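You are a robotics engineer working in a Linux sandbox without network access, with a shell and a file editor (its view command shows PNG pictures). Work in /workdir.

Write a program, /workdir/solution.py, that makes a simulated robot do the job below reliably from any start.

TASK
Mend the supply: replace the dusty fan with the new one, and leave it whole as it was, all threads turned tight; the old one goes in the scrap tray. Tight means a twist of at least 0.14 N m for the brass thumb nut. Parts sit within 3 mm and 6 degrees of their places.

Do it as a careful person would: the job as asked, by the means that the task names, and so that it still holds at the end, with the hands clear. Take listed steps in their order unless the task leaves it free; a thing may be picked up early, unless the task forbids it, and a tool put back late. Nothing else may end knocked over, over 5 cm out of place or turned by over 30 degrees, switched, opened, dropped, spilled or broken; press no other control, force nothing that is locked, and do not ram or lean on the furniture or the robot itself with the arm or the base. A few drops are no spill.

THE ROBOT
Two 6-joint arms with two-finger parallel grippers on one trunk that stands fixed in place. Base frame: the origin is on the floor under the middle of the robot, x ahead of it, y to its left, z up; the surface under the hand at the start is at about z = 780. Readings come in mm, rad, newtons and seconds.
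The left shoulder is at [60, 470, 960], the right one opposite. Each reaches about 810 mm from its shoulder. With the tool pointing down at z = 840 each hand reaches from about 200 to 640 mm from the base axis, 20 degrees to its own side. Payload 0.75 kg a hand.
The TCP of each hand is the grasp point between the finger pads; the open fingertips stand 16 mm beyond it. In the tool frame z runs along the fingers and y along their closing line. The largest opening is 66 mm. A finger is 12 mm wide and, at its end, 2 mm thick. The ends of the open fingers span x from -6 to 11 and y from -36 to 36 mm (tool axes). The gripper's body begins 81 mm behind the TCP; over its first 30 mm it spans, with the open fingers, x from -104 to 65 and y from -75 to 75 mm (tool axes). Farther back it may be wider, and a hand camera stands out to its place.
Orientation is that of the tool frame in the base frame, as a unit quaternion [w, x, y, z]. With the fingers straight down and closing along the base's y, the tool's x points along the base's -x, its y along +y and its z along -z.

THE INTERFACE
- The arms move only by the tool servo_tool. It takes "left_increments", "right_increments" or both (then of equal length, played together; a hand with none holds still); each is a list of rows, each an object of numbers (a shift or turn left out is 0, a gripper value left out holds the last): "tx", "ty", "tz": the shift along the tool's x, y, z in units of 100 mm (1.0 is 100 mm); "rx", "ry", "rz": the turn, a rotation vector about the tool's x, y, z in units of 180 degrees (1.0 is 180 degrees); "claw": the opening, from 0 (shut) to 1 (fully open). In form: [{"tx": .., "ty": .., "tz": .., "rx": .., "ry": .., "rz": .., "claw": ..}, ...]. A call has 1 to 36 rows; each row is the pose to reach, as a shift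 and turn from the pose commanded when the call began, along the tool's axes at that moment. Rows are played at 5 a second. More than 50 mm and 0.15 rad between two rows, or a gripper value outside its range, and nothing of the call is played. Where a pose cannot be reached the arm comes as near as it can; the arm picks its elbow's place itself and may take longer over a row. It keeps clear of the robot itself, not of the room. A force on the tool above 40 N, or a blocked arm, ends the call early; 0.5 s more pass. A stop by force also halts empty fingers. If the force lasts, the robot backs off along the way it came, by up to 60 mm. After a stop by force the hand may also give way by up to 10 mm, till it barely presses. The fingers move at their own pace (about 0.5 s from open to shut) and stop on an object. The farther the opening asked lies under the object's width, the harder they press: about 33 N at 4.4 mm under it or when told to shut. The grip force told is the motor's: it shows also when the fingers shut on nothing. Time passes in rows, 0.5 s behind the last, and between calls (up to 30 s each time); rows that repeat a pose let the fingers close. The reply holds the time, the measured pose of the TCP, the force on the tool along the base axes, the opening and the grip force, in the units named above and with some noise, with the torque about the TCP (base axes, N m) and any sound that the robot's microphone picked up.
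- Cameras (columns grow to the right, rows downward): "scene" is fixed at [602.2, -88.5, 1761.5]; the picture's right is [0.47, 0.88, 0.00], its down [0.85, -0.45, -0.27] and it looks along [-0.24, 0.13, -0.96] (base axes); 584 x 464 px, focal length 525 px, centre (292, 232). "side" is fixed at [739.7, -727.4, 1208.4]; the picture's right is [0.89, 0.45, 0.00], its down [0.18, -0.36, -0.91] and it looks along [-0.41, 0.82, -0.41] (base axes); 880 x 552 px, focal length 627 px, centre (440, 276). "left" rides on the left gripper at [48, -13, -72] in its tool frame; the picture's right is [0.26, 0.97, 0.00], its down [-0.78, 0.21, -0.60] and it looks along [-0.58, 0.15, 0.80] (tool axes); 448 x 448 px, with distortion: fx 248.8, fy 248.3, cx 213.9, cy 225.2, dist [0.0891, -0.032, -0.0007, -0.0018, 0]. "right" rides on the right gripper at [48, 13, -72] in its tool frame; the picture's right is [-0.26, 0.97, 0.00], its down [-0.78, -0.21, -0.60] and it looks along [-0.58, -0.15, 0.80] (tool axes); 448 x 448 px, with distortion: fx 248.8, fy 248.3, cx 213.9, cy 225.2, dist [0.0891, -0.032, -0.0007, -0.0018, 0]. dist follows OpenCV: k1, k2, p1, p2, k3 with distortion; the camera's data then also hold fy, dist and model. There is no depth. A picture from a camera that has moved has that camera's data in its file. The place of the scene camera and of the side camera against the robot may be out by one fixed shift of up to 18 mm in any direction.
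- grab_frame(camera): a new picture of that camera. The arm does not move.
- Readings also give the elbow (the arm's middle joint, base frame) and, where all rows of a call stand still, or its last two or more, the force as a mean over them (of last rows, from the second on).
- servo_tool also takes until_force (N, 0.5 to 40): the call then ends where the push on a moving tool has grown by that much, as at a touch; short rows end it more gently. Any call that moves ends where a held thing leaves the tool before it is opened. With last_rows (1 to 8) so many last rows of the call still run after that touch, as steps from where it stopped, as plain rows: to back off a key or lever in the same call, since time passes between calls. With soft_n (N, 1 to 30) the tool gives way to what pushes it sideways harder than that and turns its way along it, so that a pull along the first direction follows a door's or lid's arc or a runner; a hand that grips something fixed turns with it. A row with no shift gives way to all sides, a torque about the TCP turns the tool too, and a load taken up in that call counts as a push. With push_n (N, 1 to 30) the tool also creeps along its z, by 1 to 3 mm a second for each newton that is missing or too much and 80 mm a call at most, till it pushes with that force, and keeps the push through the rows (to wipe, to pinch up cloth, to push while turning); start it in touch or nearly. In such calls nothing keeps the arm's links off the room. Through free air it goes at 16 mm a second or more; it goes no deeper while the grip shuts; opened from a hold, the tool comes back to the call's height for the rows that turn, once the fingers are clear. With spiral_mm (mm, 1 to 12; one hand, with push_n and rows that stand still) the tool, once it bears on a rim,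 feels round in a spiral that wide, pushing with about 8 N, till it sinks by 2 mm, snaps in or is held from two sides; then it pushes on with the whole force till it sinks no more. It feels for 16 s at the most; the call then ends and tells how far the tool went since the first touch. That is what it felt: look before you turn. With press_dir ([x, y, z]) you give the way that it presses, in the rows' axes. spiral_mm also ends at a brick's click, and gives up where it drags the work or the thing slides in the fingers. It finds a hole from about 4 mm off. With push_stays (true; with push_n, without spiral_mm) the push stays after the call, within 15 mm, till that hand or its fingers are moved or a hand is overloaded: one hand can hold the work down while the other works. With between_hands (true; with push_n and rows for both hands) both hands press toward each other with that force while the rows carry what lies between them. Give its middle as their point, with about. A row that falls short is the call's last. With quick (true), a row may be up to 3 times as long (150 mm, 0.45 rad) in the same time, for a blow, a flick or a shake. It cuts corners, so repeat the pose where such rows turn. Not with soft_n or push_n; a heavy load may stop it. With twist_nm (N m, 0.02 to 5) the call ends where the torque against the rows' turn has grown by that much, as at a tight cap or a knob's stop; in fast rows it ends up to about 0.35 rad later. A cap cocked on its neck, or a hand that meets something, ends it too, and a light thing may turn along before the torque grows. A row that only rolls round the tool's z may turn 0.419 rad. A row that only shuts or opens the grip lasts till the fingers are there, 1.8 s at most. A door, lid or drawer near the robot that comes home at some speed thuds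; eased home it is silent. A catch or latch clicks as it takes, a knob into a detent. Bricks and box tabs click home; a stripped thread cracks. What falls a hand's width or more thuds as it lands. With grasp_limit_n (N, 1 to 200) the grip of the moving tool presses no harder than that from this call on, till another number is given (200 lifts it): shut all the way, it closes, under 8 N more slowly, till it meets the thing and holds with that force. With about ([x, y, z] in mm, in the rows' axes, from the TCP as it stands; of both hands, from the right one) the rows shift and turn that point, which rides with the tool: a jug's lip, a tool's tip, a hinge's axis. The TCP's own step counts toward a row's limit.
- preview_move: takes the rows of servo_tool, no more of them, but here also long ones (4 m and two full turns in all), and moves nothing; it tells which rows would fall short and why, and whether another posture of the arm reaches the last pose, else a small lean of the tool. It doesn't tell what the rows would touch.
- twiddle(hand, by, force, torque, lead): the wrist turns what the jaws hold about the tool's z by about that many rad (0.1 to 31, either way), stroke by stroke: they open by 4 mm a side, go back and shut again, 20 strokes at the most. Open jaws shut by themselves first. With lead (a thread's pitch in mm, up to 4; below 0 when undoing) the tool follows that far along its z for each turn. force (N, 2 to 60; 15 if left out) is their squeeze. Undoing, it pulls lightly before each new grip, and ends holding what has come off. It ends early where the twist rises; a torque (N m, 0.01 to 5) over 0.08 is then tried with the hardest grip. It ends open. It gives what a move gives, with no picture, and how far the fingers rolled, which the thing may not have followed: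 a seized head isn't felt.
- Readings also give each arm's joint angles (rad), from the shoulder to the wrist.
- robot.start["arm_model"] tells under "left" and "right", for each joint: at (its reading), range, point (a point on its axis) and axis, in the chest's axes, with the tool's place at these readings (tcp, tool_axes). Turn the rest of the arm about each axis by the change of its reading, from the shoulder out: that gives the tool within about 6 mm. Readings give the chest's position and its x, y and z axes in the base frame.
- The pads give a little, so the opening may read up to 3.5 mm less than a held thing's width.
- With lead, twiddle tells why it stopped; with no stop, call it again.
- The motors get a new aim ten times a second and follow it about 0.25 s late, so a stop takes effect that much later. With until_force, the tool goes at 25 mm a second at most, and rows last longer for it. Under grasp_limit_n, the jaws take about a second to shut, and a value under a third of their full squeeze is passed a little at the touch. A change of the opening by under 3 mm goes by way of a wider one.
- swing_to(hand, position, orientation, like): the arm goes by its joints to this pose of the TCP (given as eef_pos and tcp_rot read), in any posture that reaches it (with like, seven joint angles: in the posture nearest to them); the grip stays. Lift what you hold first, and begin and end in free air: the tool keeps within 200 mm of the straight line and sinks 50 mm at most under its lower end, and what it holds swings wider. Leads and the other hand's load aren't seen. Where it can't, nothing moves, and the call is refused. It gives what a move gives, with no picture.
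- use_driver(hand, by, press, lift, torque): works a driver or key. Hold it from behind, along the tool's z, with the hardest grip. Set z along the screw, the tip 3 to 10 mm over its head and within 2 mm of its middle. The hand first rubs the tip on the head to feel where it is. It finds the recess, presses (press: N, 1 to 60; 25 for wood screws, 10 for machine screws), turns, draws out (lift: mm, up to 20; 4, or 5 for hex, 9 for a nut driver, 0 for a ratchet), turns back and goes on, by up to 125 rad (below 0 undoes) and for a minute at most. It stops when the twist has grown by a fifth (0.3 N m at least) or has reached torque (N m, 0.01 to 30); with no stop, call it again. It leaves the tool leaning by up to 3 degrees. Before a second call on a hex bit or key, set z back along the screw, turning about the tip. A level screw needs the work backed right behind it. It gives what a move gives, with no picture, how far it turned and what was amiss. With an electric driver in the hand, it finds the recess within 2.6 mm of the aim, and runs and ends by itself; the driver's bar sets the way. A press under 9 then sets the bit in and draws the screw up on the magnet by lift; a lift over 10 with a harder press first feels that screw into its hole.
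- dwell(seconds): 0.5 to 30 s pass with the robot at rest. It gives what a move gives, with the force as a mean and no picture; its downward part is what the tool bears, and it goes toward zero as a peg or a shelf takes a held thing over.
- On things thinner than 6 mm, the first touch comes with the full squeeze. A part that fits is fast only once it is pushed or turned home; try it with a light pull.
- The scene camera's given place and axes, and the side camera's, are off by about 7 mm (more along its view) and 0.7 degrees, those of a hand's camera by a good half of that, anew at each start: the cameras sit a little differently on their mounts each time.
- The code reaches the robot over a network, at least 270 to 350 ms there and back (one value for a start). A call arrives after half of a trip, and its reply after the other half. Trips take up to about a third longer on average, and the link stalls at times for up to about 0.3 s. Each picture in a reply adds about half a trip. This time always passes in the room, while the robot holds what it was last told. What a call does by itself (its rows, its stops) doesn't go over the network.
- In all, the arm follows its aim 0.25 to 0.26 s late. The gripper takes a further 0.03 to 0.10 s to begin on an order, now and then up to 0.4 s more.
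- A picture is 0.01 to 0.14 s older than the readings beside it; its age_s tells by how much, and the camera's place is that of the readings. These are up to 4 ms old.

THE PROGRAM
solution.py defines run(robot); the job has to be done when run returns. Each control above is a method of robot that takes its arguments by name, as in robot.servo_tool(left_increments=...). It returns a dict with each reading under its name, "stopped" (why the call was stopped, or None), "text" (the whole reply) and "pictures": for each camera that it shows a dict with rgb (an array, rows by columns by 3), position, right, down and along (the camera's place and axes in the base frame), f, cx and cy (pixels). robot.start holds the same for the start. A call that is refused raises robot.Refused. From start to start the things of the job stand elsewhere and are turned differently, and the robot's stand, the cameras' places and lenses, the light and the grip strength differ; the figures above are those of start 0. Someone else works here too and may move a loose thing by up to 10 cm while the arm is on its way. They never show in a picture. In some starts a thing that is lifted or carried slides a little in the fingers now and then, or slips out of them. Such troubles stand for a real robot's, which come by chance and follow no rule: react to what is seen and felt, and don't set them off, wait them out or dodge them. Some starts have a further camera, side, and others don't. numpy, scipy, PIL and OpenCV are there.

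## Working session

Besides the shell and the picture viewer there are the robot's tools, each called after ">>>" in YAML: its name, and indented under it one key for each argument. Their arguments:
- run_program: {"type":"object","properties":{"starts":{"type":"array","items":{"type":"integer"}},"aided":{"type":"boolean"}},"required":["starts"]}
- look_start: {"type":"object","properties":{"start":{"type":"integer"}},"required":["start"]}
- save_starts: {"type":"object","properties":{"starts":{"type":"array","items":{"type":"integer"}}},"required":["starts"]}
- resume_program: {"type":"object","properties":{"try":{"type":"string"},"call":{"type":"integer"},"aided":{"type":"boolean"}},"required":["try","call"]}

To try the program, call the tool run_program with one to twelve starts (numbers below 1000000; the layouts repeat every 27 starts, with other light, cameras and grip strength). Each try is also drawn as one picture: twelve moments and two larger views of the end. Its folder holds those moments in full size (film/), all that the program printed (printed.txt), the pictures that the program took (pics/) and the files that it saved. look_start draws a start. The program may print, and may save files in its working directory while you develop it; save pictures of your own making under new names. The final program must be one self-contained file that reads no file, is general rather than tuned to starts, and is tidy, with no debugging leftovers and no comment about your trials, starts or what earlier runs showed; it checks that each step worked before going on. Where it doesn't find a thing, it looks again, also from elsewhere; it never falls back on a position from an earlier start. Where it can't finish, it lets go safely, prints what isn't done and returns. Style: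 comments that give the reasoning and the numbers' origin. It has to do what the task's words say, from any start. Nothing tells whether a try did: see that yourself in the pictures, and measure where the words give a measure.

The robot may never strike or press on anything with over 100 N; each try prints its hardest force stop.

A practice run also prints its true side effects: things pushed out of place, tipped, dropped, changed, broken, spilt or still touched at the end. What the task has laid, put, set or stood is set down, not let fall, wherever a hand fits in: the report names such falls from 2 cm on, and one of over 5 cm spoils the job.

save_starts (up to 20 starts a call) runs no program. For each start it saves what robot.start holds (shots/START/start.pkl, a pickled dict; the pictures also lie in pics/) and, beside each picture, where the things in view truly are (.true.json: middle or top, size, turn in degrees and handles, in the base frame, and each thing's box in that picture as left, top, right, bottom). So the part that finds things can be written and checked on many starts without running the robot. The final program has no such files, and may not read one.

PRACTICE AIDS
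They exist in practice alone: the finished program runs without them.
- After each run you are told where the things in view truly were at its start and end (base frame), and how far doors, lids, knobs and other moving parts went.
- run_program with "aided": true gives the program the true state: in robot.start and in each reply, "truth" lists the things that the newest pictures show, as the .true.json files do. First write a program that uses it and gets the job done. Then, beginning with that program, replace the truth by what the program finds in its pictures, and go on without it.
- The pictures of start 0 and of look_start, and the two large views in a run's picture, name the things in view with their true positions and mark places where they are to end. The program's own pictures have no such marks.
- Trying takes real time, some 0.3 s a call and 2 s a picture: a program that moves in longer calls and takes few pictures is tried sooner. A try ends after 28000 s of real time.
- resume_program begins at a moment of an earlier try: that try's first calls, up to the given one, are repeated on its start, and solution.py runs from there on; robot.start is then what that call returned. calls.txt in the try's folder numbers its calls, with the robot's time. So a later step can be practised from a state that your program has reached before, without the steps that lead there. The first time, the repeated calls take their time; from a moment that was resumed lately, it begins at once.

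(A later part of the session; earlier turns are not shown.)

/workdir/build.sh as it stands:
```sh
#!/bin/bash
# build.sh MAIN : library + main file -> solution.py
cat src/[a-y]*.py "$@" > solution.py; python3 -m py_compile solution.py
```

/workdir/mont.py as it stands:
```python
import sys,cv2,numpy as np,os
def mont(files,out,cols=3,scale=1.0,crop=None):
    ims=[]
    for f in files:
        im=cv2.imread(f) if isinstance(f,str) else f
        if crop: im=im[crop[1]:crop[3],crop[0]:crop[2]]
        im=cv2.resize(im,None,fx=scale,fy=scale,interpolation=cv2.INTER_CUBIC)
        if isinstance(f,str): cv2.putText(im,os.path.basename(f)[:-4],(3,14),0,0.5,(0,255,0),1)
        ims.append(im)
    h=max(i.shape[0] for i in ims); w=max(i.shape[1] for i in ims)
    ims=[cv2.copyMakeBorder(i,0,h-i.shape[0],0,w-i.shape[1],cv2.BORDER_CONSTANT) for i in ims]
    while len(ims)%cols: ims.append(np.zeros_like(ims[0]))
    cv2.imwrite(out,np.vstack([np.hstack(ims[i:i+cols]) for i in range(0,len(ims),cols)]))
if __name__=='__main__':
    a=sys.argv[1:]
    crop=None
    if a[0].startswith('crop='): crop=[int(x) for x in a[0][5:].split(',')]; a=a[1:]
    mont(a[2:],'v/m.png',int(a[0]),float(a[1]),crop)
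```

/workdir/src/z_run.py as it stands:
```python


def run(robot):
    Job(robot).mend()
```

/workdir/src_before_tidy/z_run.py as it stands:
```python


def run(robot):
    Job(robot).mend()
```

>>> run_program:
  starts: [165,138,140,147]
  aided: true

```text
start 165: the program ran to its end; ended at 1249 s after 725 calls; force stops 0; side effects: none; picture: runs/028_start165/film.png
truly, at the start (base frame, mm): power supply middle [493.0, 83.0, 822.0], turned -131.0 degrees; new fan middle [662.0, 143.0, 790.0], turned -126.0 degrees; fan guard middle [476.0, 64.0, 853.0], turned -131.0 degrees; brass thumb nut middle [475.0, 92.0, 864.0], turned -131.0 degrees; brass thumb nut middle [478.0, 36.0, 864.0], turned -131.0 degrees; dusty fan middle [476.0, 64.0, 840.0], turned -131.0 degrees; scrap top [549.0, -157.0, 784.0], turned -115.0 degrees; scrap tray middle [549.0, -157.0, 794.0], turned -115.0 degrees
truly, at the end (base frame, mm): power supply middle [479.0, 88.0, 822.0], turned -132.0 degrees; new fan middle [462.0, 69.0, 840.0], turned -132.0 degrees; fan guard middle [463.0, 69.0, 853.0], turned -132.0 degrees; brass thumb nut middle [460.0, 98.0, 864.0], turned 31.0 degrees; brass thumb nut middle [464.0, 41.0, 864.0], turned 50.0 degrees; dusty fan middle [544.0, -157.0, 794.0], turned 65.0 degrees; scrap top [549.0, -157.0, 784.0], turned -115.0 degrees; scrap tray middle [549.0, -157.0, 794.0], turned -115.0 degrees
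truly, parts that move: test key slides from 0 (shut) to 2 (open) mm: -0 at the start, -0 to -0 on the way, -0 at the end
stroke 2.0
The supply is mended.

start 138: the program ran to its end; ended at 1218 s after 671 calls; force stops 0; side effects: none; picture: runs/028_start138/film.png
truly, at the start (base frame, mm): power supply middle [493.0, 83.0, 822.0], turned -131.0 degrees; new fan middle [662.0, 143.0, 790.0], turned -126.0 degrees; fan guard middle [476.0, 64.0, 853.0], turned -131.0 degrees; brass thumb nut middle [475.0, 92.0, 864.0], turned -131.0 degrees; brass thumb nut middle [478.0, 36.0, 864.0], turned -131.0 degrees; dusty fan middle [476.0, 64.0, 840.0], turned -131.0 degrees; scrap top [549.0, -157.0, 784.0], turned -115.0 degrees; scrap tray middle [549.0, -157.0, 794.0], turned -115.0 degrees
truly, at the end (base frame, mm): power supply middle [479.0, 87.0, 822.0], turned -132.0 degrees; new fan middle [463.0, 68.0, 840.0], turned -132.0 degrees; fan guard middle [463.0, 68.0, 853.0], turned -132.0 degrees; brass thumb nut middle [460.0, 96.0, 864.0], turned 52.0 degrees; brass thumb nut middle [464.0, 40.0, 864.0], turned -70.0 degrees; dusty fan middle [543.0, -156.0, 794.0], turned 66.0 degrees; scrap top [549.0, -157.0, 784.0], turned -115.0 degrees; scrap tray middle [549.0, -157.0, 794.0], turned -115.0 degrees
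truly, parts that move: test key slides from 0 (shut) to 2 (open) mm: -0 at the start, -0 to -0 on the way, -0 at the end; node 4 power button slides from 0 (shut) to 1 (open) mm: -0 at the start, -0 to -0 on the way, -0 at the end
stroke 2.0
Trouble at 'put on the near nut': the thumb nut is not to be seen.
The supply is mended.

start 140: the program ran to its end; ended at 1103 s after 565 calls; force stops 0; side effects: none; picture: runs/028_start140/film.png
truly, at the start (base frame, mm): power supply middle [460.0, -15.0, 822.0], turned -110.0 degrees; new fan middle [452.0, 153.0, 790.0], turned 128.0 degrees; fan guard middle [452.0, -39.0, 853.0], turned -110.0 degrees; brass thumb nut middle [440.0, -13.0, 864.0], turned -110.0 degrees; brass thumb nut middle [464.0, -64.0, 864.0], turned -110.0 degrees; dusty fan middle [452.0, -39.0, 840.0], turned -110.0 degrees; scrap top [488.0, -216.0, 784.0], turned -107.0 degrees; scrap tray middle [488.0, -216.0, 794.0], turned -107.0 degrees
truly, at the end (base frame, mm): power supply middle [437.0, -41.0, 822.0], turned -108.0 degrees; new fan middle [428.0, -64.0, 840.0], turned -108.0 degrees; fan guard middle [503.0, -172.0, 801.0], turned 73.0 degrees; brass thumb nut middle [345.0, -162.0, 787.0], turned -2.0 degrees; brass thumb nut middle [346.0, -272.0, 787.0], turned 6.0 degrees; dusty fan middle [486.0, -216.0, 794.0], turned 73.0 degrees; scrap top [488.0, -216.0, 784.0], turned -107.0 degrees; scrap tray middle [488.0, -216.0, 794.0], turned -107.0 degrees
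truly, parts that move: test key slides from 0 (shut) to 2 (open) mm: -0 at the start, -0 to -0 on the way, -0 at the end
stroke 2.0
Trouble at 'take off the guard': the guard slipped out of the right hand.
Trouble at 'mount the guard': the guard slipped out of the right hand.
Trouble at 'clear the hands': the guard is not to be seen.
Trouble at 'mount the guard': the guard is not to be seen.
Trouble at 'mount the guard': the guard is not to be seen.
Trouble at 'mount the guard': the guard is not to be seen.
Trouble at 'mount the guard': the guard is not to be seen.
Trouble at 'mount the guard': the guard is not to be seen.
Trouble at 'mount the guard': the guard is not to be seen.
Not done: mount the guard, put on the near nut, put on the far nut, tighten the far nut, tighten the near nut, put the supply back in its place.

start 147: the program ran to its end; ended at 1044 s after 574 calls; force stops 0; side effects: none; picture: runs/028_start147/film.png
truly, at the start (base frame, mm): power supply middle [437.0, 83.0, 822.0], turned -133.0 degrees; new fan middle [353.0, -91.0, 790.0], turned -50.0 degrees; fan guard middle [420.0, 65.0, 853.0], turned -133.0 degrees; brass thumb nut middle [419.0, 93.0, 864.0], turned -133.0 degrees; brass thumb nut middle [422.0, 36.0, 864.0], turned -133.0 degrees; dusty fan middle [420.0, 65.0, 840.0], turned -133.0 degrees; scrap top [425.0, -257.0, 784.0], turned -65.0 degrees; scrap tray middle [425.0, -257.0, 794.0], turned -65.0 degrees
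truly, at the end (base frame, mm): power supply middle [425.0, 88.0, 822.0], turned -141.0 degrees; new fan middle [406.0, 71.0, 840.0], turned -140.0 degrees; fan guard middle [406.0, 72.0, 853.0], turned -140.0 degrees; brass thumb nut middle [409.0, 100.0, 864.0], turned 12.0 degrees; brass thumb nut middle [403.0, 44.0, 864.0], turned -145.0 degrees; dusty fan middle [423.0, -256.0, 794.0], turned 116.0 degrees; scrap top [425.0, -257.0, 784.0], turned -65.0 degrees; scrap tray middle [425.0, -257.0, 794.0], turned -65.0 degrees
truly, parts that move: node 4 power button slides from 0 (shut) to 1 (open) mm: -0 at the start, -0 to -0 on the way, -0 at the end
stroke 2.0
The supply is mended.
```

```bash
cd /workdir; T=runs/028_start140/trace.txt; grep -n -E "xx|!!" $T | cut -c1-200 | head -30; n=$(grep -n "mount guard" $T | head -1 | cut -d: -f1); sed -n "$n,+50p" $T | cut -c1-170
```

```text
215: 169  333.4      !! servo_tool ['stopped in row 13 (right hand): the held thing left the tool; the commanded pose is now the measured one']
216: 169  333.4      xx move the guard slipped out of the right hand
217: 169  333.4      xx set_down the guard slipped out of the right hand
218: 169  333.4    xx lay_aside the guard slipped out of the right hand
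221: 170  334.9      xx put_away the guard slipped out of the right hand
444: 318  594.9    !! servo_tool ['stopped in row 7 (right hand): the held thing left the tool; the commanded pose is now the measured one']
445: 318  594.9    xx move the guard slipped out of the right hand
446: 318  594.9    xx mount the guard slipped out of the right hand
449: 319  596.4      xx put_away the guard slipped out of the right hand
453: 323  601.0        xx see_part the guard is not to be seen
455: 326  607.8        xx see_part the guard is not to be seen
457: 328  610.7        xx see_part the guard is not to be seen
459: 331  616.7        xx see_part the guard is not to be seen
461: 334  622.8        xx see_part the guard is not to be seen
463: 337  630.3        xx see_part the guard is not to be seen
465: 340  636.2        xx see_part the guard is not to be seen
467: 343  642.4        xx see_part the guard is not to be seen
469: 346  648.4        xx see_part the guard is not to be seen
471: 349  655.9        xx see_part the guard is not to be seen
472: 349  655.9        xx find the guard is not to be seen
475: 351  660.8        xx see_part the guard is not to be seen
476: 352  660.8        xx see_part the guard is not to be seen
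477: 353  660.8        xx see_part the guard is not to be seen
479: 356  668.7        xx see_part the guard is not to be seen
480: 357  668.7        xx see_part the guard is not to be seen
481: 358  668.7        xx see_part the guard is not to be seen
483: 361  676.8        xx see_part the guard is not to be seen
484: 362  676.8        xx see_part the guard is not to be seen
485: 363  676.8        xx see_part the guard is not to be seen
487: 366  684.7        xx see_part the guard is not to be seensed: -e expression #1, char 1: unknown command: ','
```

View /workdir/runs/028_start140/film.png

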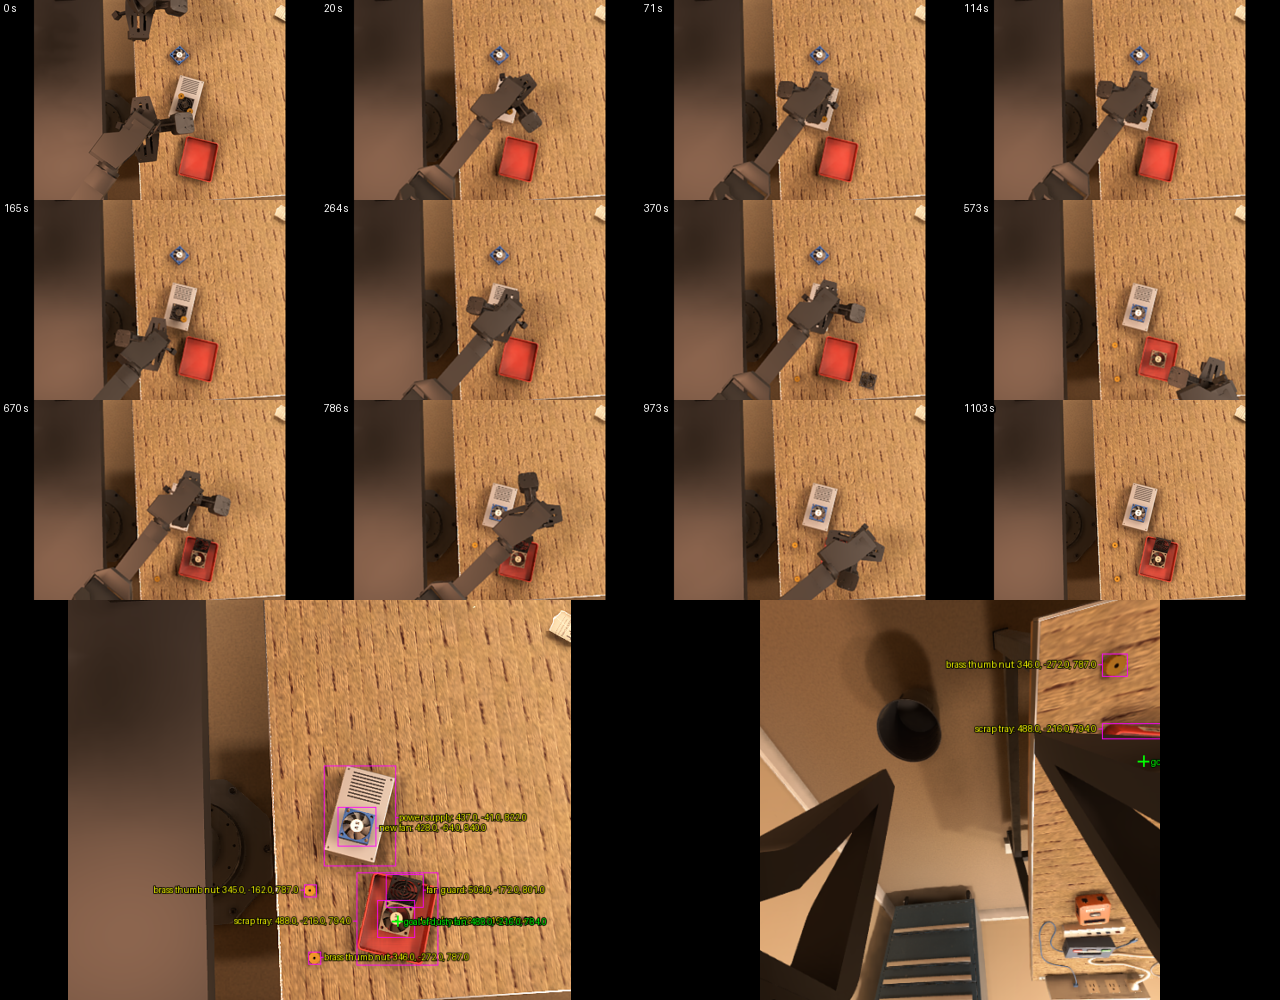

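```bash
cd /workdir; ./build.sh src/z_run.py; ./lint.sh; cp solution.py solution_029.py
```

```text
undefined attrs {'sum'}
undefined names {'Rotation', 'trouble', 'itertools', 'refusal', 'cv2', 'contextlib', 'collections', 'np'}
unused {'run'}
```

>>> run_program:
  starts: [150,151,152,153,154,155,156,157,158,159,160,161]

```text
start 150: the program ran to its end; ended at 1007 s after 524 calls; force stops 0; side effects: none; picture: runs/029_start150/film.png
truly, at the start (base frame, mm): power supply middle [382.0, -55.0, 822.0], turned -14.0 degrees; new fan middle [327.0, 103.0, 790.0], turned 166.0 degrees; fan guard middle [406.0, -61.0, 853.0], turned -14.0 degrees; brass thumb nut middle [382.0, -76.0, 864.0], turned -14.0 degrees; brass thumb nut middle [431.0, -46.0, 864.0], turned -14.0 degrees; dusty fan middle [406.0, -61.0, 840.0], turned -14.0 degrees; scrap top [355.0, -258.0, 784.0], turned -105.0 degrees; scrap tray middle [355.0, -258.0, 794.0], turned -105.0 degrees
truly, at the end (base frame, mm): power supply middle [380.0, -72.0, 822.0], turned -26.0 degrees; new fan middle [402.0, -83.0, 840.0], turned -26.0 degrees; fan guard middle [402.0, -83.0, 853.0], turned -26.0 degrees; brass thumb nut middle [375.0, -92.0, 864.0], turned -70.0 degrees; brass thumb nut middle [429.0, -73.0, 864.0], turned 104.0 degrees; dusty fan middle [354.0, -259.0, 794.0], turned 75.0 degrees; scrap top [355.0, -258.0, 784.0], turned -105.0 degrees; scrap tray middle [355.0, -258.0, 794.0], turned -105.0 degrees
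truly, parts that move: test key slides from 0 (shut) to 2 (open) mm: -0 at the start, -0 to -0 on the way, -0 at the end
The supply is mended.

start 151: the program ran to its end; ended at 964 s after 515 calls; force stops 0; side effects: none; picture: runs/029_start151/film.png
truly, at the start (base frame, mm): power supply middle [441.0, 68.0, 822.0], turned -171.0 degrees; new fan middle [557.0, -38.0, 790.0], turned -12.0 degrees; fan guard middle [416.0, 64.0, 853.0], turned -171.0 degrees; brass thumb nut middle [432.0, 87.0, 864.0], turned -171.0 degrees; brass thumb nut middle [400.0, 41.0, 864.0], turned -171.0 degrees; dusty fan middle [416.0, 64.0, 840.0], turned -171.0 degrees; scrap top [494.0, -187.0, 784.0], turned 34.0 degrees; scrap tray middle [494.0, -187.0, 794.0], turned 34.0 degrees
truly, at the end (base frame, mm): power supply middle [439.0, 71.0, 822.0], turned -171.0 degrees; new fan middle [414.0, 68.0, 840.0], turned -171.0 degrees; fan guard middle [414.0, 67.0, 853.0], turned -171.0 degrees; brass thumb nut middle [431.0, 90.0, 864.0], turned -53.0 degrees; brass thumb nut middle [398.0, 44.0, 864.0], turned -31.0 degrees; dusty fan middle [494.0, -187.0, 794.0], turned 34.0 degrees; scrap top [494.0, -187.0, 784.0], turned 34.0 degrees; scrap tray middle [494.0, -187.0, 794.0], turned 34.0 degrees
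truly, parts that move: node 4 power button slides from 0 (shut) to 1 (open) mm: -0 at the start, -0 to -0 on the way, -0 at the end
The supply is mended.

start 152: the program ran to its end; ended at 970 s after 519 calls; force stops 0; side effects: none; picture: runs/029_start152/film.png
truly, at the start (base frame, mm): power supply middle [498.0, -120.0, 822.0], turned -137.0 degrees; new fan middle [498.0, 56.0, 790.0], turned -30.0 degrees; fan guard middle [479.0, -137.0, 853.0], turned -137.0 degrees; brass thumb nut middle [480.0, -109.0, 864.0], turned -137.0 degrees; brass thumb nut middle [479.0, -166.0, 864.0], turned -137.0 degrees; dusty fan middle [479.0, -137.0, 840.0], turned -137.0 degrees; scrap top [429.0, -316.0, 784.0], turned -95.0 degrees; scrap tray middle [429.0, -316.0, 794.0], turned -95.0 degrees
truly, at the end (base frame, mm): power supply middle [487.0, -122.0, 822.0], turned -130.0 degrees; new fan middle [471.0, -140.0, 840.0], turned -130.0 degrees; fan guard middle [470.0, -141.0, 853.0], turned -130.0 degrees; brass thumb nut middle [468.0, -113.0, 864.0], turned -97.0 degrees; brass thumb nut middle [473.0, -169.0, 864.0], turned -178.0 degrees; dusty fan middle [428.0, -314.0, 794.0], turned 85.0 degrees; scrap top [429.0, -316.0, 784.0], turned -95.0 degrees; scrap tray middle [429.0, -316.0, 794.0], turned -95.0 degrees
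truly, parts that move: test key slides from 0 (shut) to 2 (open) mm: -0 at the start, -0 to -0 on the way, -0 at the end
The supply is mended.

start 153: the program ran to its end; ended at 953 s after 522 calls; force stops 0; side effects: none; picture: runs/029_start153/film.png
truly, at the start (base frame, mm): power supply middle [377.0, -158.0, 822.0], turned -21.0 degrees; new fan middle [516.0, -30.0, 790.0], turned -113.0 degrees; fan guard middle [401.0, -167.0, 853.0], turned -21.0 degrees; brass thumb nut middle [375.0, -178.0, 864.0], turned -21.0 degrees; brass thumb nut middle [427.0, -156.0, 864.0], turned -21.0 degrees; dusty fan middle [401.0, -167.0, 840.0], turned -21.0 degrees; scrap top [394.0, -346.0, 784.0], turned -61.0 degrees; scrap tray middle [394.0, -346.0, 794.0], turned -61.0 degrees
truly, at the end (base frame, mm): power supply middle [377.0, -167.0, 822.0], turned -29.0 degrees; new fan middle [398.0, -179.0, 840.0], turned -29.0 degrees; fan guard middle [398.0, -179.0, 853.0], turned -29.0 degrees; brass thumb nut middle [371.0, -187.0, 864.0], turned 91.0 degrees; brass thumb nut middle [426.0, -172.0, 864.0], turned -1.0 degrees; dusty fan middle [393.0, -343.0, 794.0], turned -151.0 degrees; scrap top [394.0, -346.0, 784.0], turned -61.0 degrees; scrap tray middle [394.0, -346.0, 794.0], turned -61.0 degrees; black charger middle [440.0, 765.0, 794.0], turned -75.0 degrees; router power plug middle [722.0, 460.0, 813.0], turned -92.0 degrees
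The supply is mended.

start 154: the program ran to its end; ended at 933 s after 499 calls; force stops 0; side effects: none; picture: runs/029_start154/film.png
truly, at the start (base frame, mm): power supply middle [440.0, -107.0, 822.0], turned -56.0 degrees; new fan middle [477.0, 167.0, 790.0], turned -139.0 degrees; fan guard middle [454.0, -128.0, 853.0], turned -56.0 degrees; brass thumb nut middle [426.0, -122.0, 864.0], turned -56.0 degrees; brass thumb nut middle [481.0, -133.0, 864.0], turned -56.0 degrees; dusty fan middle [454.0, -128.0, 840.0], turned -56.0 degrees; scrap top [646.0, -79.0, 784.0], turned 49.0 degrees; scrap tray middle [646.0, -79.0, 794.0], turned 49.0 degrees
truly, at the end (base frame, mm): power supply middle [436.0, -114.0, 822.0], turned -64.0 degrees; new fan middle [446.0, -137.0, 840.0], turned -64.0 degrees; fan guard middle [447.0, -137.0, 853.0], turned -64.0 degrees; brass thumb nut middle [420.0, -128.0, 864.0], turned 60.0 degrees; brass thumb nut middle [474.0, -146.0, 864.0], turned 60.0 degrees; dusty fan middle [644.0, -76.0, 794.0], turned -41.0 degrees; scrap top [646.0, -79.0, 784.0], turned 49.0 degrees
truly, parts that move: test key slides from 0 (shut) to 2 (open) mm: -0 at the start, -0 to -0 on the way, -0 at the end
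The supply is mended.

start 155: the program ran to its end; ended at 978 s after 530 calls; force stops 0; side effects: none; picture: runs/029_start155/film.png
truly, at the start (base frame, mm): power supply middle [335.0, -3.0, 822.0], turned -122.0 degrees; new fan middle [505.0, -61.0, 790.0], turned -72.0 degrees; fan guard middle [322.0, -24.0, 853.0], turned -122.0 degrees; brass thumb nut middle [316.0, 4.0, 864.0], turned -122.0 degrees; brass thumb nut middle [328.0, -51.0, 864.0], turned -122.0 degrees; dusty fan middle [322.0, -24.0, 840.0], turned -122.0 degrees; scrap top [511.0, 58.0, 784.0], turned 177.0 degrees; scrap tray middle [511.0, 58.0, 794.0], turned 177.0 degrees
truly, at the end (base frame, mm): power supply middle [331.0, -5.0, 822.0], turned -121.0 degrees; new fan middle [318.0, -27.0, 840.0], turned -121.0 degrees; fan guard middle [319.0, -27.0, 853.0], turned -121.0 degrees; brass thumb nut middle [311.0, 1.0, 864.0], turned -93.0 degrees; brass thumb nut middle [325.0, -54.0, 864.0], turned 94.0 degrees; dusty fan middle [507.0, 56.0, 794.0], turned 153.0 degrees; scrap top [511.0, 58.0, 784.0], turned 177.0 degrees
The supply is mended.

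start 156: the program ran to its end; ended at 896 s after 491 calls; force stops 0; side effects: none; picture: runs/029_start156/film.png
truly, at the start (base frame, mm): power supply middle [412.0, 66.0, 822.0], turned -138.0 degrees; new fan middle [502.0, 297.0, 790.0], turned -175.0 degrees; fan guard middle [394.0, 50.0, 853.0], turned -138.0 degrees; brass thumb nut middle [395.0, 78.0, 864.0], turned -138.0 degrees; brass thumb nut middle [392.0, 22.0, 864.0], turned -138.0 degrees; dusty fan middle [394.0, 50.0, 840.0], turned -138.0 degrees; scrap top [421.0, -167.0, 784.0], turned -77.0 degrees; scrap tray middle [421.0, -167.0, 794.0], turned -77.0 degrees
truly, at the end (base frame, mm): power supply middle [406.0, 69.0, 822.0], turned -144.0 degrees; new fan middle [385.0, 54.0, 840.0], turned -144.0 degrees; fan guard middle [385.0, 55.0, 853.0], turned -145.0 degrees; brass thumb nut middle [390.0, 83.0, 864.0], turned 79.0 degrees; brass thumb nut middle [381.0, 27.0, 864.0], turned -21.0 degrees; dusty fan middle [420.0, -166.0, 794.0], turned 104.0 degrees; scrap top [421.0, -167.0, 784.0], turned -77.0 degrees; scrap tray middle [421.0, -167.0, 794.0], turned -77.0 degrees
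The supply is mended.

start 157: the program ran to its end; ended at 1050 s after 529 calls; force stops 0; side effects: none; picture: runs/029_start157/film.png
truly, at the start (base frame, mm): power supply middle [344.0, -24.0, 822.0], turned -67.0 degrees; new fan middle [566.0, 144.0, 790.0], turned -153.0 degrees; fan guard middle [354.0, -47.0, 853.0], turned -67.0 degrees; brass thumb nut middle [328.0, -36.0, 864.0], turned -67.0 degrees; brass thumb nut middle [380.0, -58.0, 864.0], turned -67.0 degrees; dusty fan middle [354.0, -47.0, 840.0], turned -67.0 degrees; scrap top [497.0, -9.0, 784.0], turned -78.0 degrees; scrap tray middle [497.0, -9.0, 794.0], turned -78.0 degrees
truly, at the end (base frame, mm): power supply middle [343.0, -26.0, 822.0], turned -68.0 degrees; new fan middle [352.0, -50.0, 840.0], turned -68.0 degrees; fan guard middle [352.0, -50.0, 853.0], turned -68.0 degrees; brass thumb nut middle [326.0, -38.0, 864.0], turned 155.0 degrees; brass thumb nut middle [378.0, -61.0, 864.0], turned 58.0 degrees; dusty fan middle [495.0, -9.0, 794.0], turned -169.0 degrees; scrap top [497.0, -9.0, 784.0], turned -78.0 degrees
truly, parts that move: test key slides from 0 (shut) to 2 (open) mm: -0 at the start, -0 to -0 on the way, -0 at the end
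The supply is mended.

start 158: the program ran to its end; ended at 985 s after 520 calls; force stops 1, the hardest at 40 N; side effects: none; picture: runs/029_start158/film.png
truly, at the start (base frame, mm): power supply middle [406.0, -12.0, 822.0], turned -156.0 degrees; new fan middle [374.0, 299.0, 790.0], turned 115.0 degrees; fan guard middle [383.0, -22.0, 853.0], turned -156.0 degrees; brass thumb nut middle [394.0, 4.0, 864.0], turned -156.0 degrees; brass thumb nut middle [373.0, -48.0, 864.0], turned -156.0 degrees; dusty fan middle [383.0, -22.0, 840.0], turned -156.0 degrees; scrap top [436.0, -190.0, 784.0], turned -123.0 degrees; scrap tray middle [436.0, -190.0, 794.0], turned -123.0 degrees
truly, at the end (base frame, mm): power supply middle [395.0, -26.0, 822.0], turned -152.0 degrees; new fan middle [373.0, -38.0, 840.0], turned -152.0 degrees; fan guard middle [373.0, -37.0, 853.0], turned -152.0 degrees; brass thumb nut middle [381.0, -11.0, 864.0], turned -130.0 degrees; brass thumb nut middle [365.0, -65.0, 864.0], turned -18.0 degrees; dusty fan middle [435.0, -192.0, 794.0], turned 57.0 degrees; scrap top [436.0, -190.0, 784.0], turned -123.0 degrees; scrap tray middle [436.0, -190.0, 794.0], turned -123.0 degrees
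truly, parts that move: test key slides from 0 (shut) to 2 (open) mm: -0 at the start, -0 to -0 on the way, -0 at the end; node 4 power button slides from 0 (shut) to 1 (open) mm: -0 at the start, -0 to -0 on the way, -0 at the end
The supply is mended.

start 159: the program ran to its end; ended at 921 s after 492 calls; force stops 0; side effects: none; picture: runs/029_start159/film.png
truly, at the start (base frame, mm): power supply middle [459.0, -188.0, 822.0], turned -110.0 degrees; new fan middle [563.0, 1.0, 790.0], turned -47.0 degrees; fan guard middle [451.0, -211.0, 853.0], turned -110.0 degrees; brass thumb nut middle [439.0, -186.0, 864.0], turned -110.0 degrees; brass thumb nut middle [463.0, -237.0, 864.0], turned -110.0 degrees; dusty fan middle [451.0, -211.0, 840.0], turned -110.0 degrees; scrap top [616.0, -222.0, 784.0], turned 77.0 degrees; scrap tray middle [616.0, -222.0, 794.0], turned 77.0 degrees
truly, at the end (base frame, mm): power supply middle [456.0, -190.0, 822.0], turned -110.0 degrees; new fan middle [448.0, -213.0, 840.0], turned -110.0 degrees; fan guard middle [448.0, -214.0, 853.0], turned -110.0 degrees; brass thumb nut middle [436.0, -188.0, 864.0], turned 1.0 degrees; brass thumb nut middle [460.0, -239.0, 864.0], turned 96.0 degrees; dusty fan middle [617.0, -220.0, 794.0], turned 77.0 degrees; scrap top [616.0, -222.0, 784.0], turned 77.0 degrees; scrap tray middle [616.0, -222.0, 794.0], turned 77.0 degrees
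truly, parts that move: test key slides from 0 (shut) to 2 (open) mm: -0 at the start, -0 to -0 on the way, -0 at the end
The supply is mended.

start 160: the program ran to its end; ended at 1005 s after 561 calls; force stops 0; side effects: none; picture: runs/029_start160/film.png
truly, at the start (base frame, mm): power supply middle [484.0, 90.0, 822.0], turned -149.0 degrees; new fan middle [622.0, 175.0, 790.0], turned -87.0 degrees; fan guard middle [463.0, 77.0, 853.0], turned -149.0 degrees; brass thumb nut middle [470.0, 105.0, 864.0], turned -149.0 degrees; brass thumb nut middle [456.0, 50.0, 864.0], turned -149.0 degrees; dusty fan middle [463.0, 77.0, 840.0], turned -149.0 degrees; scrap top [357.0, -90.0, 784.0], turned 76.0 degrees; scrap tray middle [357.0, -90.0, 794.0], turned 76.0 degrees
truly, at the end (base frame, mm): power supply middle [474.0, 95.0, 822.0], turned -156.0 degrees; new fan middle [450.0, 85.0, 840.0], turned -155.0 degrees; fan guard middle [451.0, 85.0, 853.0], turned -155.0 degrees; brass thumb nut middle [461.0, 112.0, 864.0], turned 111.0 degrees; brass thumb nut middle [441.0, 59.0, 864.0], turned -48.0 degrees; dusty fan middle [356.0, -92.0, 794.0], turned 76.0 degrees; scrap top [357.0, -90.0, 784.0], turned 76.0 degrees; scrap tray middle [357.0, -90.0, 794.0], turned 76.0 degrees
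truly, parts that move: node 4 power button slides from 0 (shut) to 1 (open) mm: -0 at the start, -0 to -0 on the way, -0 at the end
The supply is mended.

start 161: the program ran to its end; ended at 943 s after 512 calls; force stops 0; side effects: none; picture: runs/029_start161/film.png
truly, at the start (base frame, mm): power supply middle [448.0, 96.0, 822.0], turned -106.0 degrees; new fan middle [463.0, 232.0, 790.0], turned 49.0 degrees; fan guard middle [441.0, 72.0, 853.0], turned -106.0 degrees; brass thumb nut middle [427.0, 97.0, 864.0], turned -106.0 degrees; brass thumb nut middle [454.0, 48.0, 864.0], turned -106.0 degrees; dusty fan middle [441.0, 72.0, 840.0], turned -106.0 degrees; scrap top [482.0, -126.0, 784.0], turned -120.0 degrees; scrap tray middle [482.0, -126.0, 794.0], turned -120.0 degrees
truly, at the end (base frame, mm): power supply middle [433.0, 103.0, 822.0], turned -112.0 degrees; new fan middle [423.0, 79.0, 840.0], turned -112.0 degrees; fan guard middle [424.0, 79.0, 853.0], turned -112.0 degrees; brass thumb nut middle [413.0, 106.0, 864.0], turned 84.0 degrees; brass thumb nut middle [435.0, 53.0, 864.0], turned -76.0 degrees; dusty fan middle [480.0, -127.0, 794.0], turned 150.0 degrees; scrap top [482.0, -126.0, 784.0], turned -120.0 degrees; scrap tray middle [482.0, -126.0, 794.0], turned -120.0 degrees
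truly, parts that move: test key slides from 0 (shut) to 2 (open) mm: -0 at the start, -0 to -0 on the way, -0 at the end; node 4 power button slides from 0 (shut) to 1 (open) mm: -0 at the start, -0 to -0 on the way, -0 at the end
The supply is mended.
```

```bash
cd /workdir; grep -v -E "servo_tool$|grab_frame$" runs/029_start158/calls.txt | head -20; ls runs/029_start158/film | head -20; python3 mont.py 4 0.62 $(for s in 150 151 152 153 154 155 156 157 158 159 160 161; do ls runs/029_start$s/film/* | grep -v -E "left|right|side" | tail -1; done)
```

```text
1 2.2 s swing_to
2 4.3 s swing_to
117 253.1 s swing_to
497 930.0 s swing_to
519 980.8 s swing_to
00_0s.png
01_19s.png
02_58s.png
03_107s.png
04_157s.png
05_225s.png
06_352s.png
07_490s.png
08_638s.png
09_751s.png
10_879s.png
11_985s.png
```

View /workdir/v/m.png

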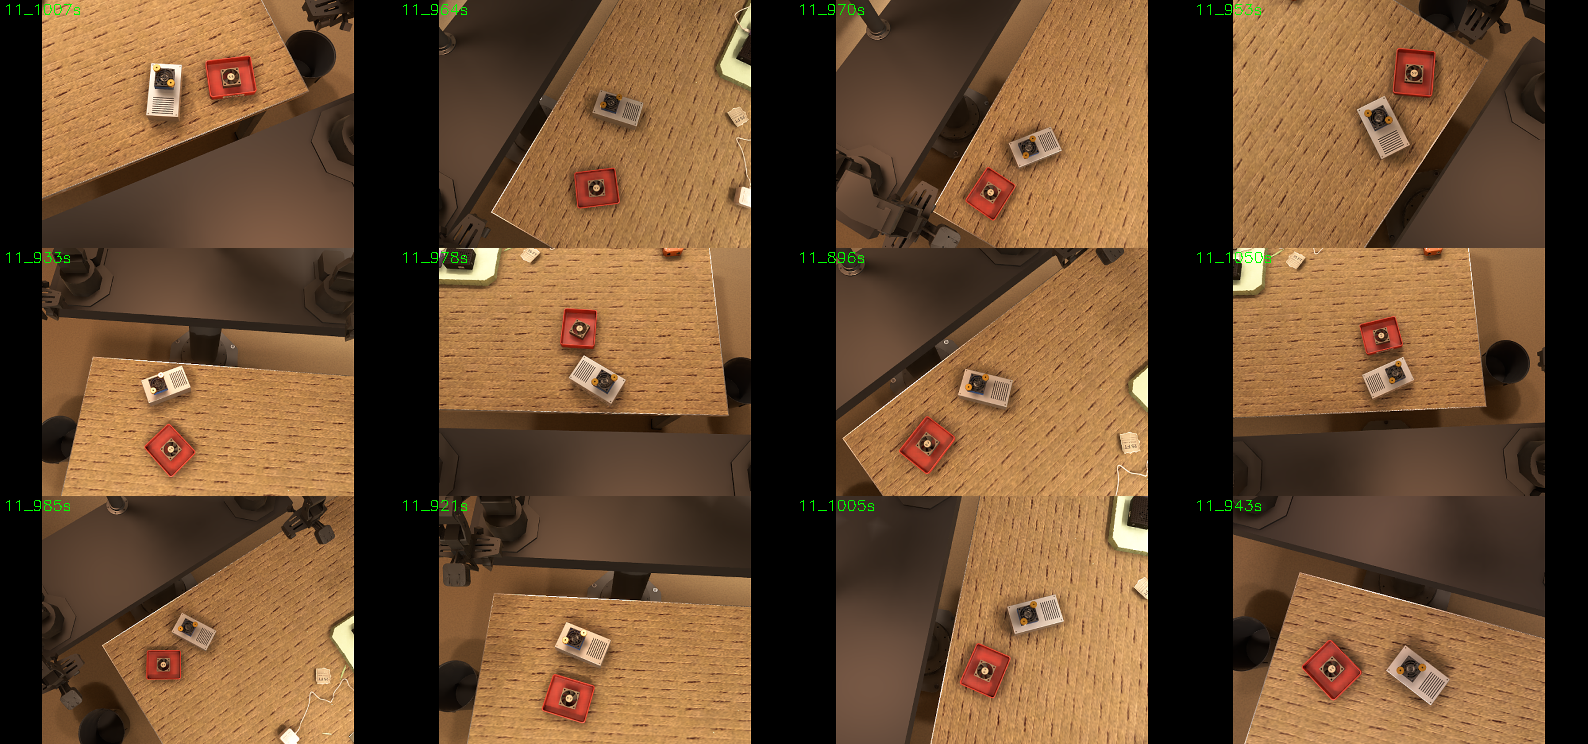

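```bash
cd /workdir; sed -n 104,119p runs/029_start158/calls.txt | tr '\n' ';'; ls runs/029_start158/pics | grep png | sed -n 40,52p | tr '\n' ' '
```

```text
104 228.8 s grab_frame;105 231.2 s servo_tool;106 233.9 s servo_tool;107 236.6 s servo_tool;108 236.9 s grab_frame;109 240.1 s servo_tool;110 241.7 s servo_tool;111 243.4 s servo_tool;112 245.1 s servo_tool;113 246.2 s servo_tool;114 248.6 s servo_tool;115 249.0 s grab_frame;116 252.0 s servo_tool;117 253.1 s swing_to;118 254.5 s servo_tool;119 257.8 s servo_tool;125_right.png 128_right.png 130_right.png 134_right.png 142_right.png 148_right.png 150_right.png 152_right.png 154_right.png 157_right.png 159_right.png 161_right.png 163_right.png 
```

```bash
cd /workdir; T=runs/028_start140/trace.txt; sed -n '200,216p;432,445p' $T | cut -c1-175; cat src/d_parts.py; sed -n '/^class Chart/,$p' src/b_edges.py
```

```text
 161  318.1      aligned
 162  320.5    gripped 48.6 33.4 [ 1.9 -0.  18.5]
 163  320.5    held 0.96 1 [ 2.2 -0.  18.5] axis [-0.4  0.2] gap 48.6
 163  320.5    lift_off 
 164  323.7      move r [434. -68. 880.] miss [ 0.2  0.4 -3.2 -0.1  0.2 -0.1] slack 41 lead [-34  -5]
 165  323.7      lid 1.00 tcp [24.8  1.6 47. ] tilt 0.6 at [441. -44.] -111 err [-0.5  0.5 -0.9]
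 165  323.7      held 0.97 1 [ 2.2 -0.  18.5] axis [-0.4  0. ] gap 48.6
 165  323.7      on lid [24.82 -0.39 28.51] rot [ 0.2 -0.2 -0.1] [('guard', [429.0, -64.0, 862.0], -108.0, 0)]
 166  327.2      move r [434. -68. 891.] miss [ 0.4  1.3  0.   0.3 -0.2 -0.2] slack 39 lead [-34  -5]
 167  327.2      lid 1.00 tcp [23.9  2.1 61.6] tilt 0.6 at [441. -44.] -112 err [-0.4  0.4 -0.8]
 167  327.2      held 0.88 1 [ 2.2 -0.  18.3] axis [-0.4  0. ] gap 48.6
 167  327.2      on lid [23.74  0.02 43.21] rot [ 0.   0.3 -0.1] [('guard', [430.0, -63.0, 876.0], -109.0, 0)]
 167  327.2  lay_aside  R R 
 167  327.2    set_down  R [ 588.5 -304.1  780. ] 66.0
 168  330.0      move r [434. -67. 920.] miss [ 0.8 -0.3 -3.2 -0.  -0.  -0. ] slack 32 lead [-37  -7]
 169  333.4      !! servo_tool ['stopped in row 13 (right hand): the held thing left the tool; the commanded pose is now the measured one']
 169  333.4      xx move the guard slipped out of the right hand
 308  575.8        move r [ 581. -293.  920.] miss [ 0.6  1.3 -3.   0.2  0.2  0. ] slack 31 lead [-39  -9]
 309  578.1        move r [ 581. -293.  862.] miss [ 0.7  0.8  1.7  0.1 -0.2 -0.2] slack 45 lead [-38  -7]
 310  578.1        part guard 0.98 at [ 583.  -293.7  780. ] -114 tcp [-1.3 -1.7 84.4] err [-1.6  0.5 -0.4] [('guard', [582.0, -292.0, 783.0], -111.0, 0)]
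 310  578.1        close_in  R   
 311  581.1          move r [ 582. -293.  825.] miss [ 0.1  1.1  2.7 -0.1  0.   0. ] slack 48 lead [-36  -4]
 312  581.1          part guard 0.97 at [ 583.5 -293.8  780. ] -114 tcp [-0.9 -1.8 47.9] err [-1.4  0.2 -0.6] [('guard', [582.0, -292.0, 783.0], -111.0, 0)]
 313  584.4          move r [ 583. -293.  801.] miss [-0.3  0.7 -2.7  0.   0.2  0.1] slack 50 lead [-38  -7]
 314  584.4          part guard 0.96 at [ 583.3 -293.7  780. ] -114 tcp [-0.5 -1.3 18.3] err [-1.4  0.4 -0.6] [('guard', [582.0, -292.0, 783.0], -111.0, 0)]
 314  584.4          aligned
 315  586.6        gripped 48.6 33.3 [ 1.4  0.  18.3]
 316  589.7        move r [ 582. -293.  843.] miss [-0.6 -0.2 -1.2 -0.2  0.3 -0.4] slack 45 lead [-39  -8]
 317  592.6    move r [ 582. -293.  920.] miss [ 2.   0.   1.5  0.2 -0.3 -0.1] slack 27 lead [-37  -6]
 318  594.9    !! servo_tool ['stopped in row 7 (right hand): the held thing left the tool; the commanded pose is now the measured one']
 318  594.9    xx move the guard slipped out of the right hand

# ---------------------------------------------------------------------------------------------
# The loose things in a hand camera's picture
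# ---------------------------------------------------------------------------------------------

class Kind:
    """A kind of loose thing.  Its origin is the middle of its underside.

    It looks the same in as many turns as symmetry says (0: in any).  edges gives its edges as seen
    from a point."""

    def __init__(self, name, half, height, edges, symmetry, pads=None, colour=None):
        self.name, self.half, self.height, self.symmetry = name, np.broadcast_to(half, 2), height, symmetry
        self.edges_from = edges
        self.pads = pads        # how far over its underside the middle of the finger pads goes
        self.colour = colour    # some spots, weights for the shades there, and the least that they come to
        self.round = symmetry == 0
        self.opening = 32.0 if self.round else FULL_GAP     # 6 mm to spare on each side of a nut

    def solid(self, margin):
        if self.round:
            return drum((0, 0, 0), self.half[0] + margin, -margin, self.height + margin)
        x, y = self.half + margin
        return box(-x, x, -y, y, -margin, self.height + margin)

    def has_its_colour(self, view, T, hidden):
        if self.colour is None:
            return True
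        spots, weights, least = self.colour
        pixels = view.project(apply(T, spots))
        values = (shades(view.sample(pixels)) @ weights)[view.shows(pixels, hidden)]
        return len(values) > 0 and np.median(values) > least

    def refined(self, view, T, hidden, sigma, prior):
        """The fit next to T.  The worst group of edges counts for half of the score, as a wrong
        thing often fits all groups but one."""
        fit = fit_edges(view, self.edges_from(inv(T)[:3, 3]), T, sigma, hidden, (6, 4, 3, 2, 1.5), prior)
        marks = list(fit.marks().values())
        fit.score = (np.mean(marks) + min(marks)) / 2 if marks and fit.count >= 20 else 0.0
        return fit

    def fits(self, view, guess, hidden, doubt, sigma, turn):
        """Fits near the guess: first from the guess itself, then from a search within doubt (mm)
        and turn (degrees, in steps of 5) of it.  sigma is as for fit_edges."""
        yield self.refined(view, guess, hidden, sigma, guess)
        edges = self.edges_from(inv(guess)[:3, 3])
        turns = [0] if self.round else np.radians(np.linspace(-turn, turn, 1 + 2 * int(np.ceil(turn / 5))))
        poses = [guess @ flat(0, 0, rise * sigma[2], angle) for angle in turns for rise in (-1, 0, 1)]
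        chart = Chart(view, guess @ shift(0, 0, self.height), doubt + 1.8 * self.half[0] + 10, hidden)
        found = [self.refined(view, T, hidden, sigma, T) for T in chart.search(edges, poses, doubt, 5)]
        yield from sorted(found, key=lambda fit: -fit.score)


def label_print(view, T):
    """The print on the hub of a fan at T in the camera's frame: 4 cells to the mm, without shadows.
    Only dark strokes under 3 mm wide are kept, within 8.3 mm of the middle, clear of the label's rim."""
    x, y = np.meshgrid(*[np.linspace(-10.5, 10.5, 85)] * 2)
    light = np.log(view.sample(view.project(apply(T, np.stack([x, y, 0 * x + FAN_HEIGHT - 0.5], -1)))).mean(2) + 0.02)
    ink = cv2.morphologyEx(light, cv2.MORPH_BLACKHAT, np.ones((11, 11))) * (np.hypot(x, y) < 8.3)
    return ink - cv2.GaussianBlur(ink, (0, 0), 4)


def likeness(label, other):
    """The correlation of two prints at the best shift within 1 mm."""
    return float(cv2.matchTemplate(label, other[4:-4, 4:-4], cv2.TM_CCOEFF_NORMED).max())


# The fingertips stand 5 mm beyond the middle of the pads, so they stay clear of what a part lies on.
# In shades, green less blue is about 0.24 on brass and 0.14 at most on the wood.
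NUT_TOP = drum(0, 6, NUT_HEIGHT, NUT_HEIGHT)
NUT = Kind("thumb nut", NUT_RADIUS, NUT_HEIGHT, nut_edges, 0, 8.5, (NUT_TOP, (0, 1, -1), 0.18))
HELD_NUT = Kind("thumb nut", NUT_RADIUS, NUT_HEIGHT, lambda eye: nut_edges(eye, True), 0)
GUARD = Kind("guard", HALF, GUARD_HEIGHT, guard_edges, 4, 7.0)
# The fans have one shape.  Blue less red is about 0.2 on the new one's frame and -0.2 on the dust.
FRAME = np.array([(x * a, y * b, FAN_HEIGHT) for x in (-1, 1) for y in (-1, 1) for a, b in ((22, 16), (16, 22))])
OLD_FAN = Kind("dusty fan", HALF, FAN_HEIGHT, lambda eye: fan_edges(eye, ANY), 4, 10.0, (FRAME, (1, 0, -1), 0.07))
NEW_FAN = Kind("new fan", HALF, FAN_HEIGHT, lambda eye: fan_edges(eye, BLUER), 4, 10.0, (FRAME, (-1, 0, 1), -0.07))
# Red less green is 0.3 or more in the tray, and 0.16 at most on the wood.
FLOOR = lattice(np.linspace(-50, 50, 6), np.linspace(-40, 40, 5), [TRAY_FLOOR])
TRAY = Kind("scrap tray", TRAY_HALF, TRAY_HEIGHT, tray_edges, 2, colour=(FLOOR, (1, -1, 0), 0.23))
class Chart:
    """A picture redrawn on a plane, for a coarse search: there a thing keeps its shape as it moves."""

    def __init__(self, view, plane, half, hidden=None):
        self.plane, self.eye = plane, inv(plane)[:3, 3]
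        self.step = 1.4 * norm(self.eye) / view.f[0]        # mm for a cell, a little over a pixel
        self.middle = int(half / self.step)
        x, y = np.meshgrid(*[np.arange(-self.middle, self.middle + 1) * self.step] * 2)
        pixels = view.project(apply(plane, np.stack([x, y, 0 * x], -1)))
        self.rgb = view.sample(pixels, cv2.GaussianBlur(view.rgb, (0, 0), 0.7))
        self.seen = view.shows(pixels, hidden)
        self.slopes = [cv2.Sobel(self.rgb, cv2.CV_32F, *d, scale=1 / 8) for d in ((1, 0), (0, 1))]
        self.votes = {}

    def cells(self, points):
        """Where points in the plane's frame appear in the chart (column, row)."""
        seen_at = self.eye + (points - self.eye) * (self.eye[2] / (self.eye[2] - points[..., 2:]))
        return seen_at[..., :2] / self.step + self.middle

    def votes_for(self, direction, contrast):
        """From 0 to 1 for each cell: is there an edge with this normal (in 16ths of a turn) near by?"""
        key = (direction, *contrast)
        if key not in self.votes:
            c, s = np.float32([np.cos(direction * np.pi / 8), np.sin(direction * np.pi / 8)])
            across = c * self.slopes[0] + s * self.slopes[1]
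            along = np.linalg.norm(s * self.slopes[0] - c * self.slopes[1], axis=2)
            strength = across @ contrast.astype(np.float32) if contrast.any() else np.linalg.norm(across, axis=2)
            # Beyond the grain (0.025) a strong edge has no more say than a faint one.
            votes = np.clip((strength - along) / (np.abs(strength) + 0.025), 0, 1) * self.seen
            self.votes[key] = (votes + cv2.dilate(votes, np.ones((3, 3)))) / 2
        return self.votes[key]

    def search(self, edges, poses, reach, count=1):
        """Slides the thing from each pose by up to reach (mm) in the plane; the best places first.
        Places within 4 cells of each other lead to the same fit, and count as one."""
        reach, found = int(reach / self.step), []
        for T in poses:
            local = inv(self.plane) @ T
            points = apply(local, edges.points)
            cells = self.cells(points)
            along, across = (self.cells(points + 0.1 * d @ local[:3, :3].T) - cells
                             for d in (edges.along, edges.across))
            normals = along[:, ::-1] * [1, -1]
            normals *= np.sign(np.sum(normals * across, 1))[:, None]
            directions = np.round(np.arctan2(normals[:, 1], normals[:, 0]) * 8 / np.pi).astype(int) % 16
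            total = np.zeros((2 * reach + 1,) * 2, np.float32)
            for (u, v), direction, contrast in zip(cells.round().astype(int), directions, edges.contrast):
                if reach <= min(u, v) and max(u, v) <= 2 * self.middle - reach:
                    total += self.votes_for(direction, contrast)[v - reach:v + reach + 1, u - reach:u + reach + 1]
            scale = self.step * (1 - points[:, 2].mean() / self.eye[2])
            for _ in range(count):
                v, u = np.unravel_index(total.argmax(), total.shape)
                found.append((total[v, u], self.plane @ shift((u - reach) * scale, (v - reach) * scale, 0) @ local))
                cv2.circle(total, (int(u), int(v)), 4, 0, -1)
        found.sort(key=lambda pair: -pair[0])
        distinct = []
        for _, T in found:
            if all(norm(T[:3, 3] - other[:3, 3]) > 4 * self.step for other in distinct):
                distinct.append(T)
        return distinct[:count]
```

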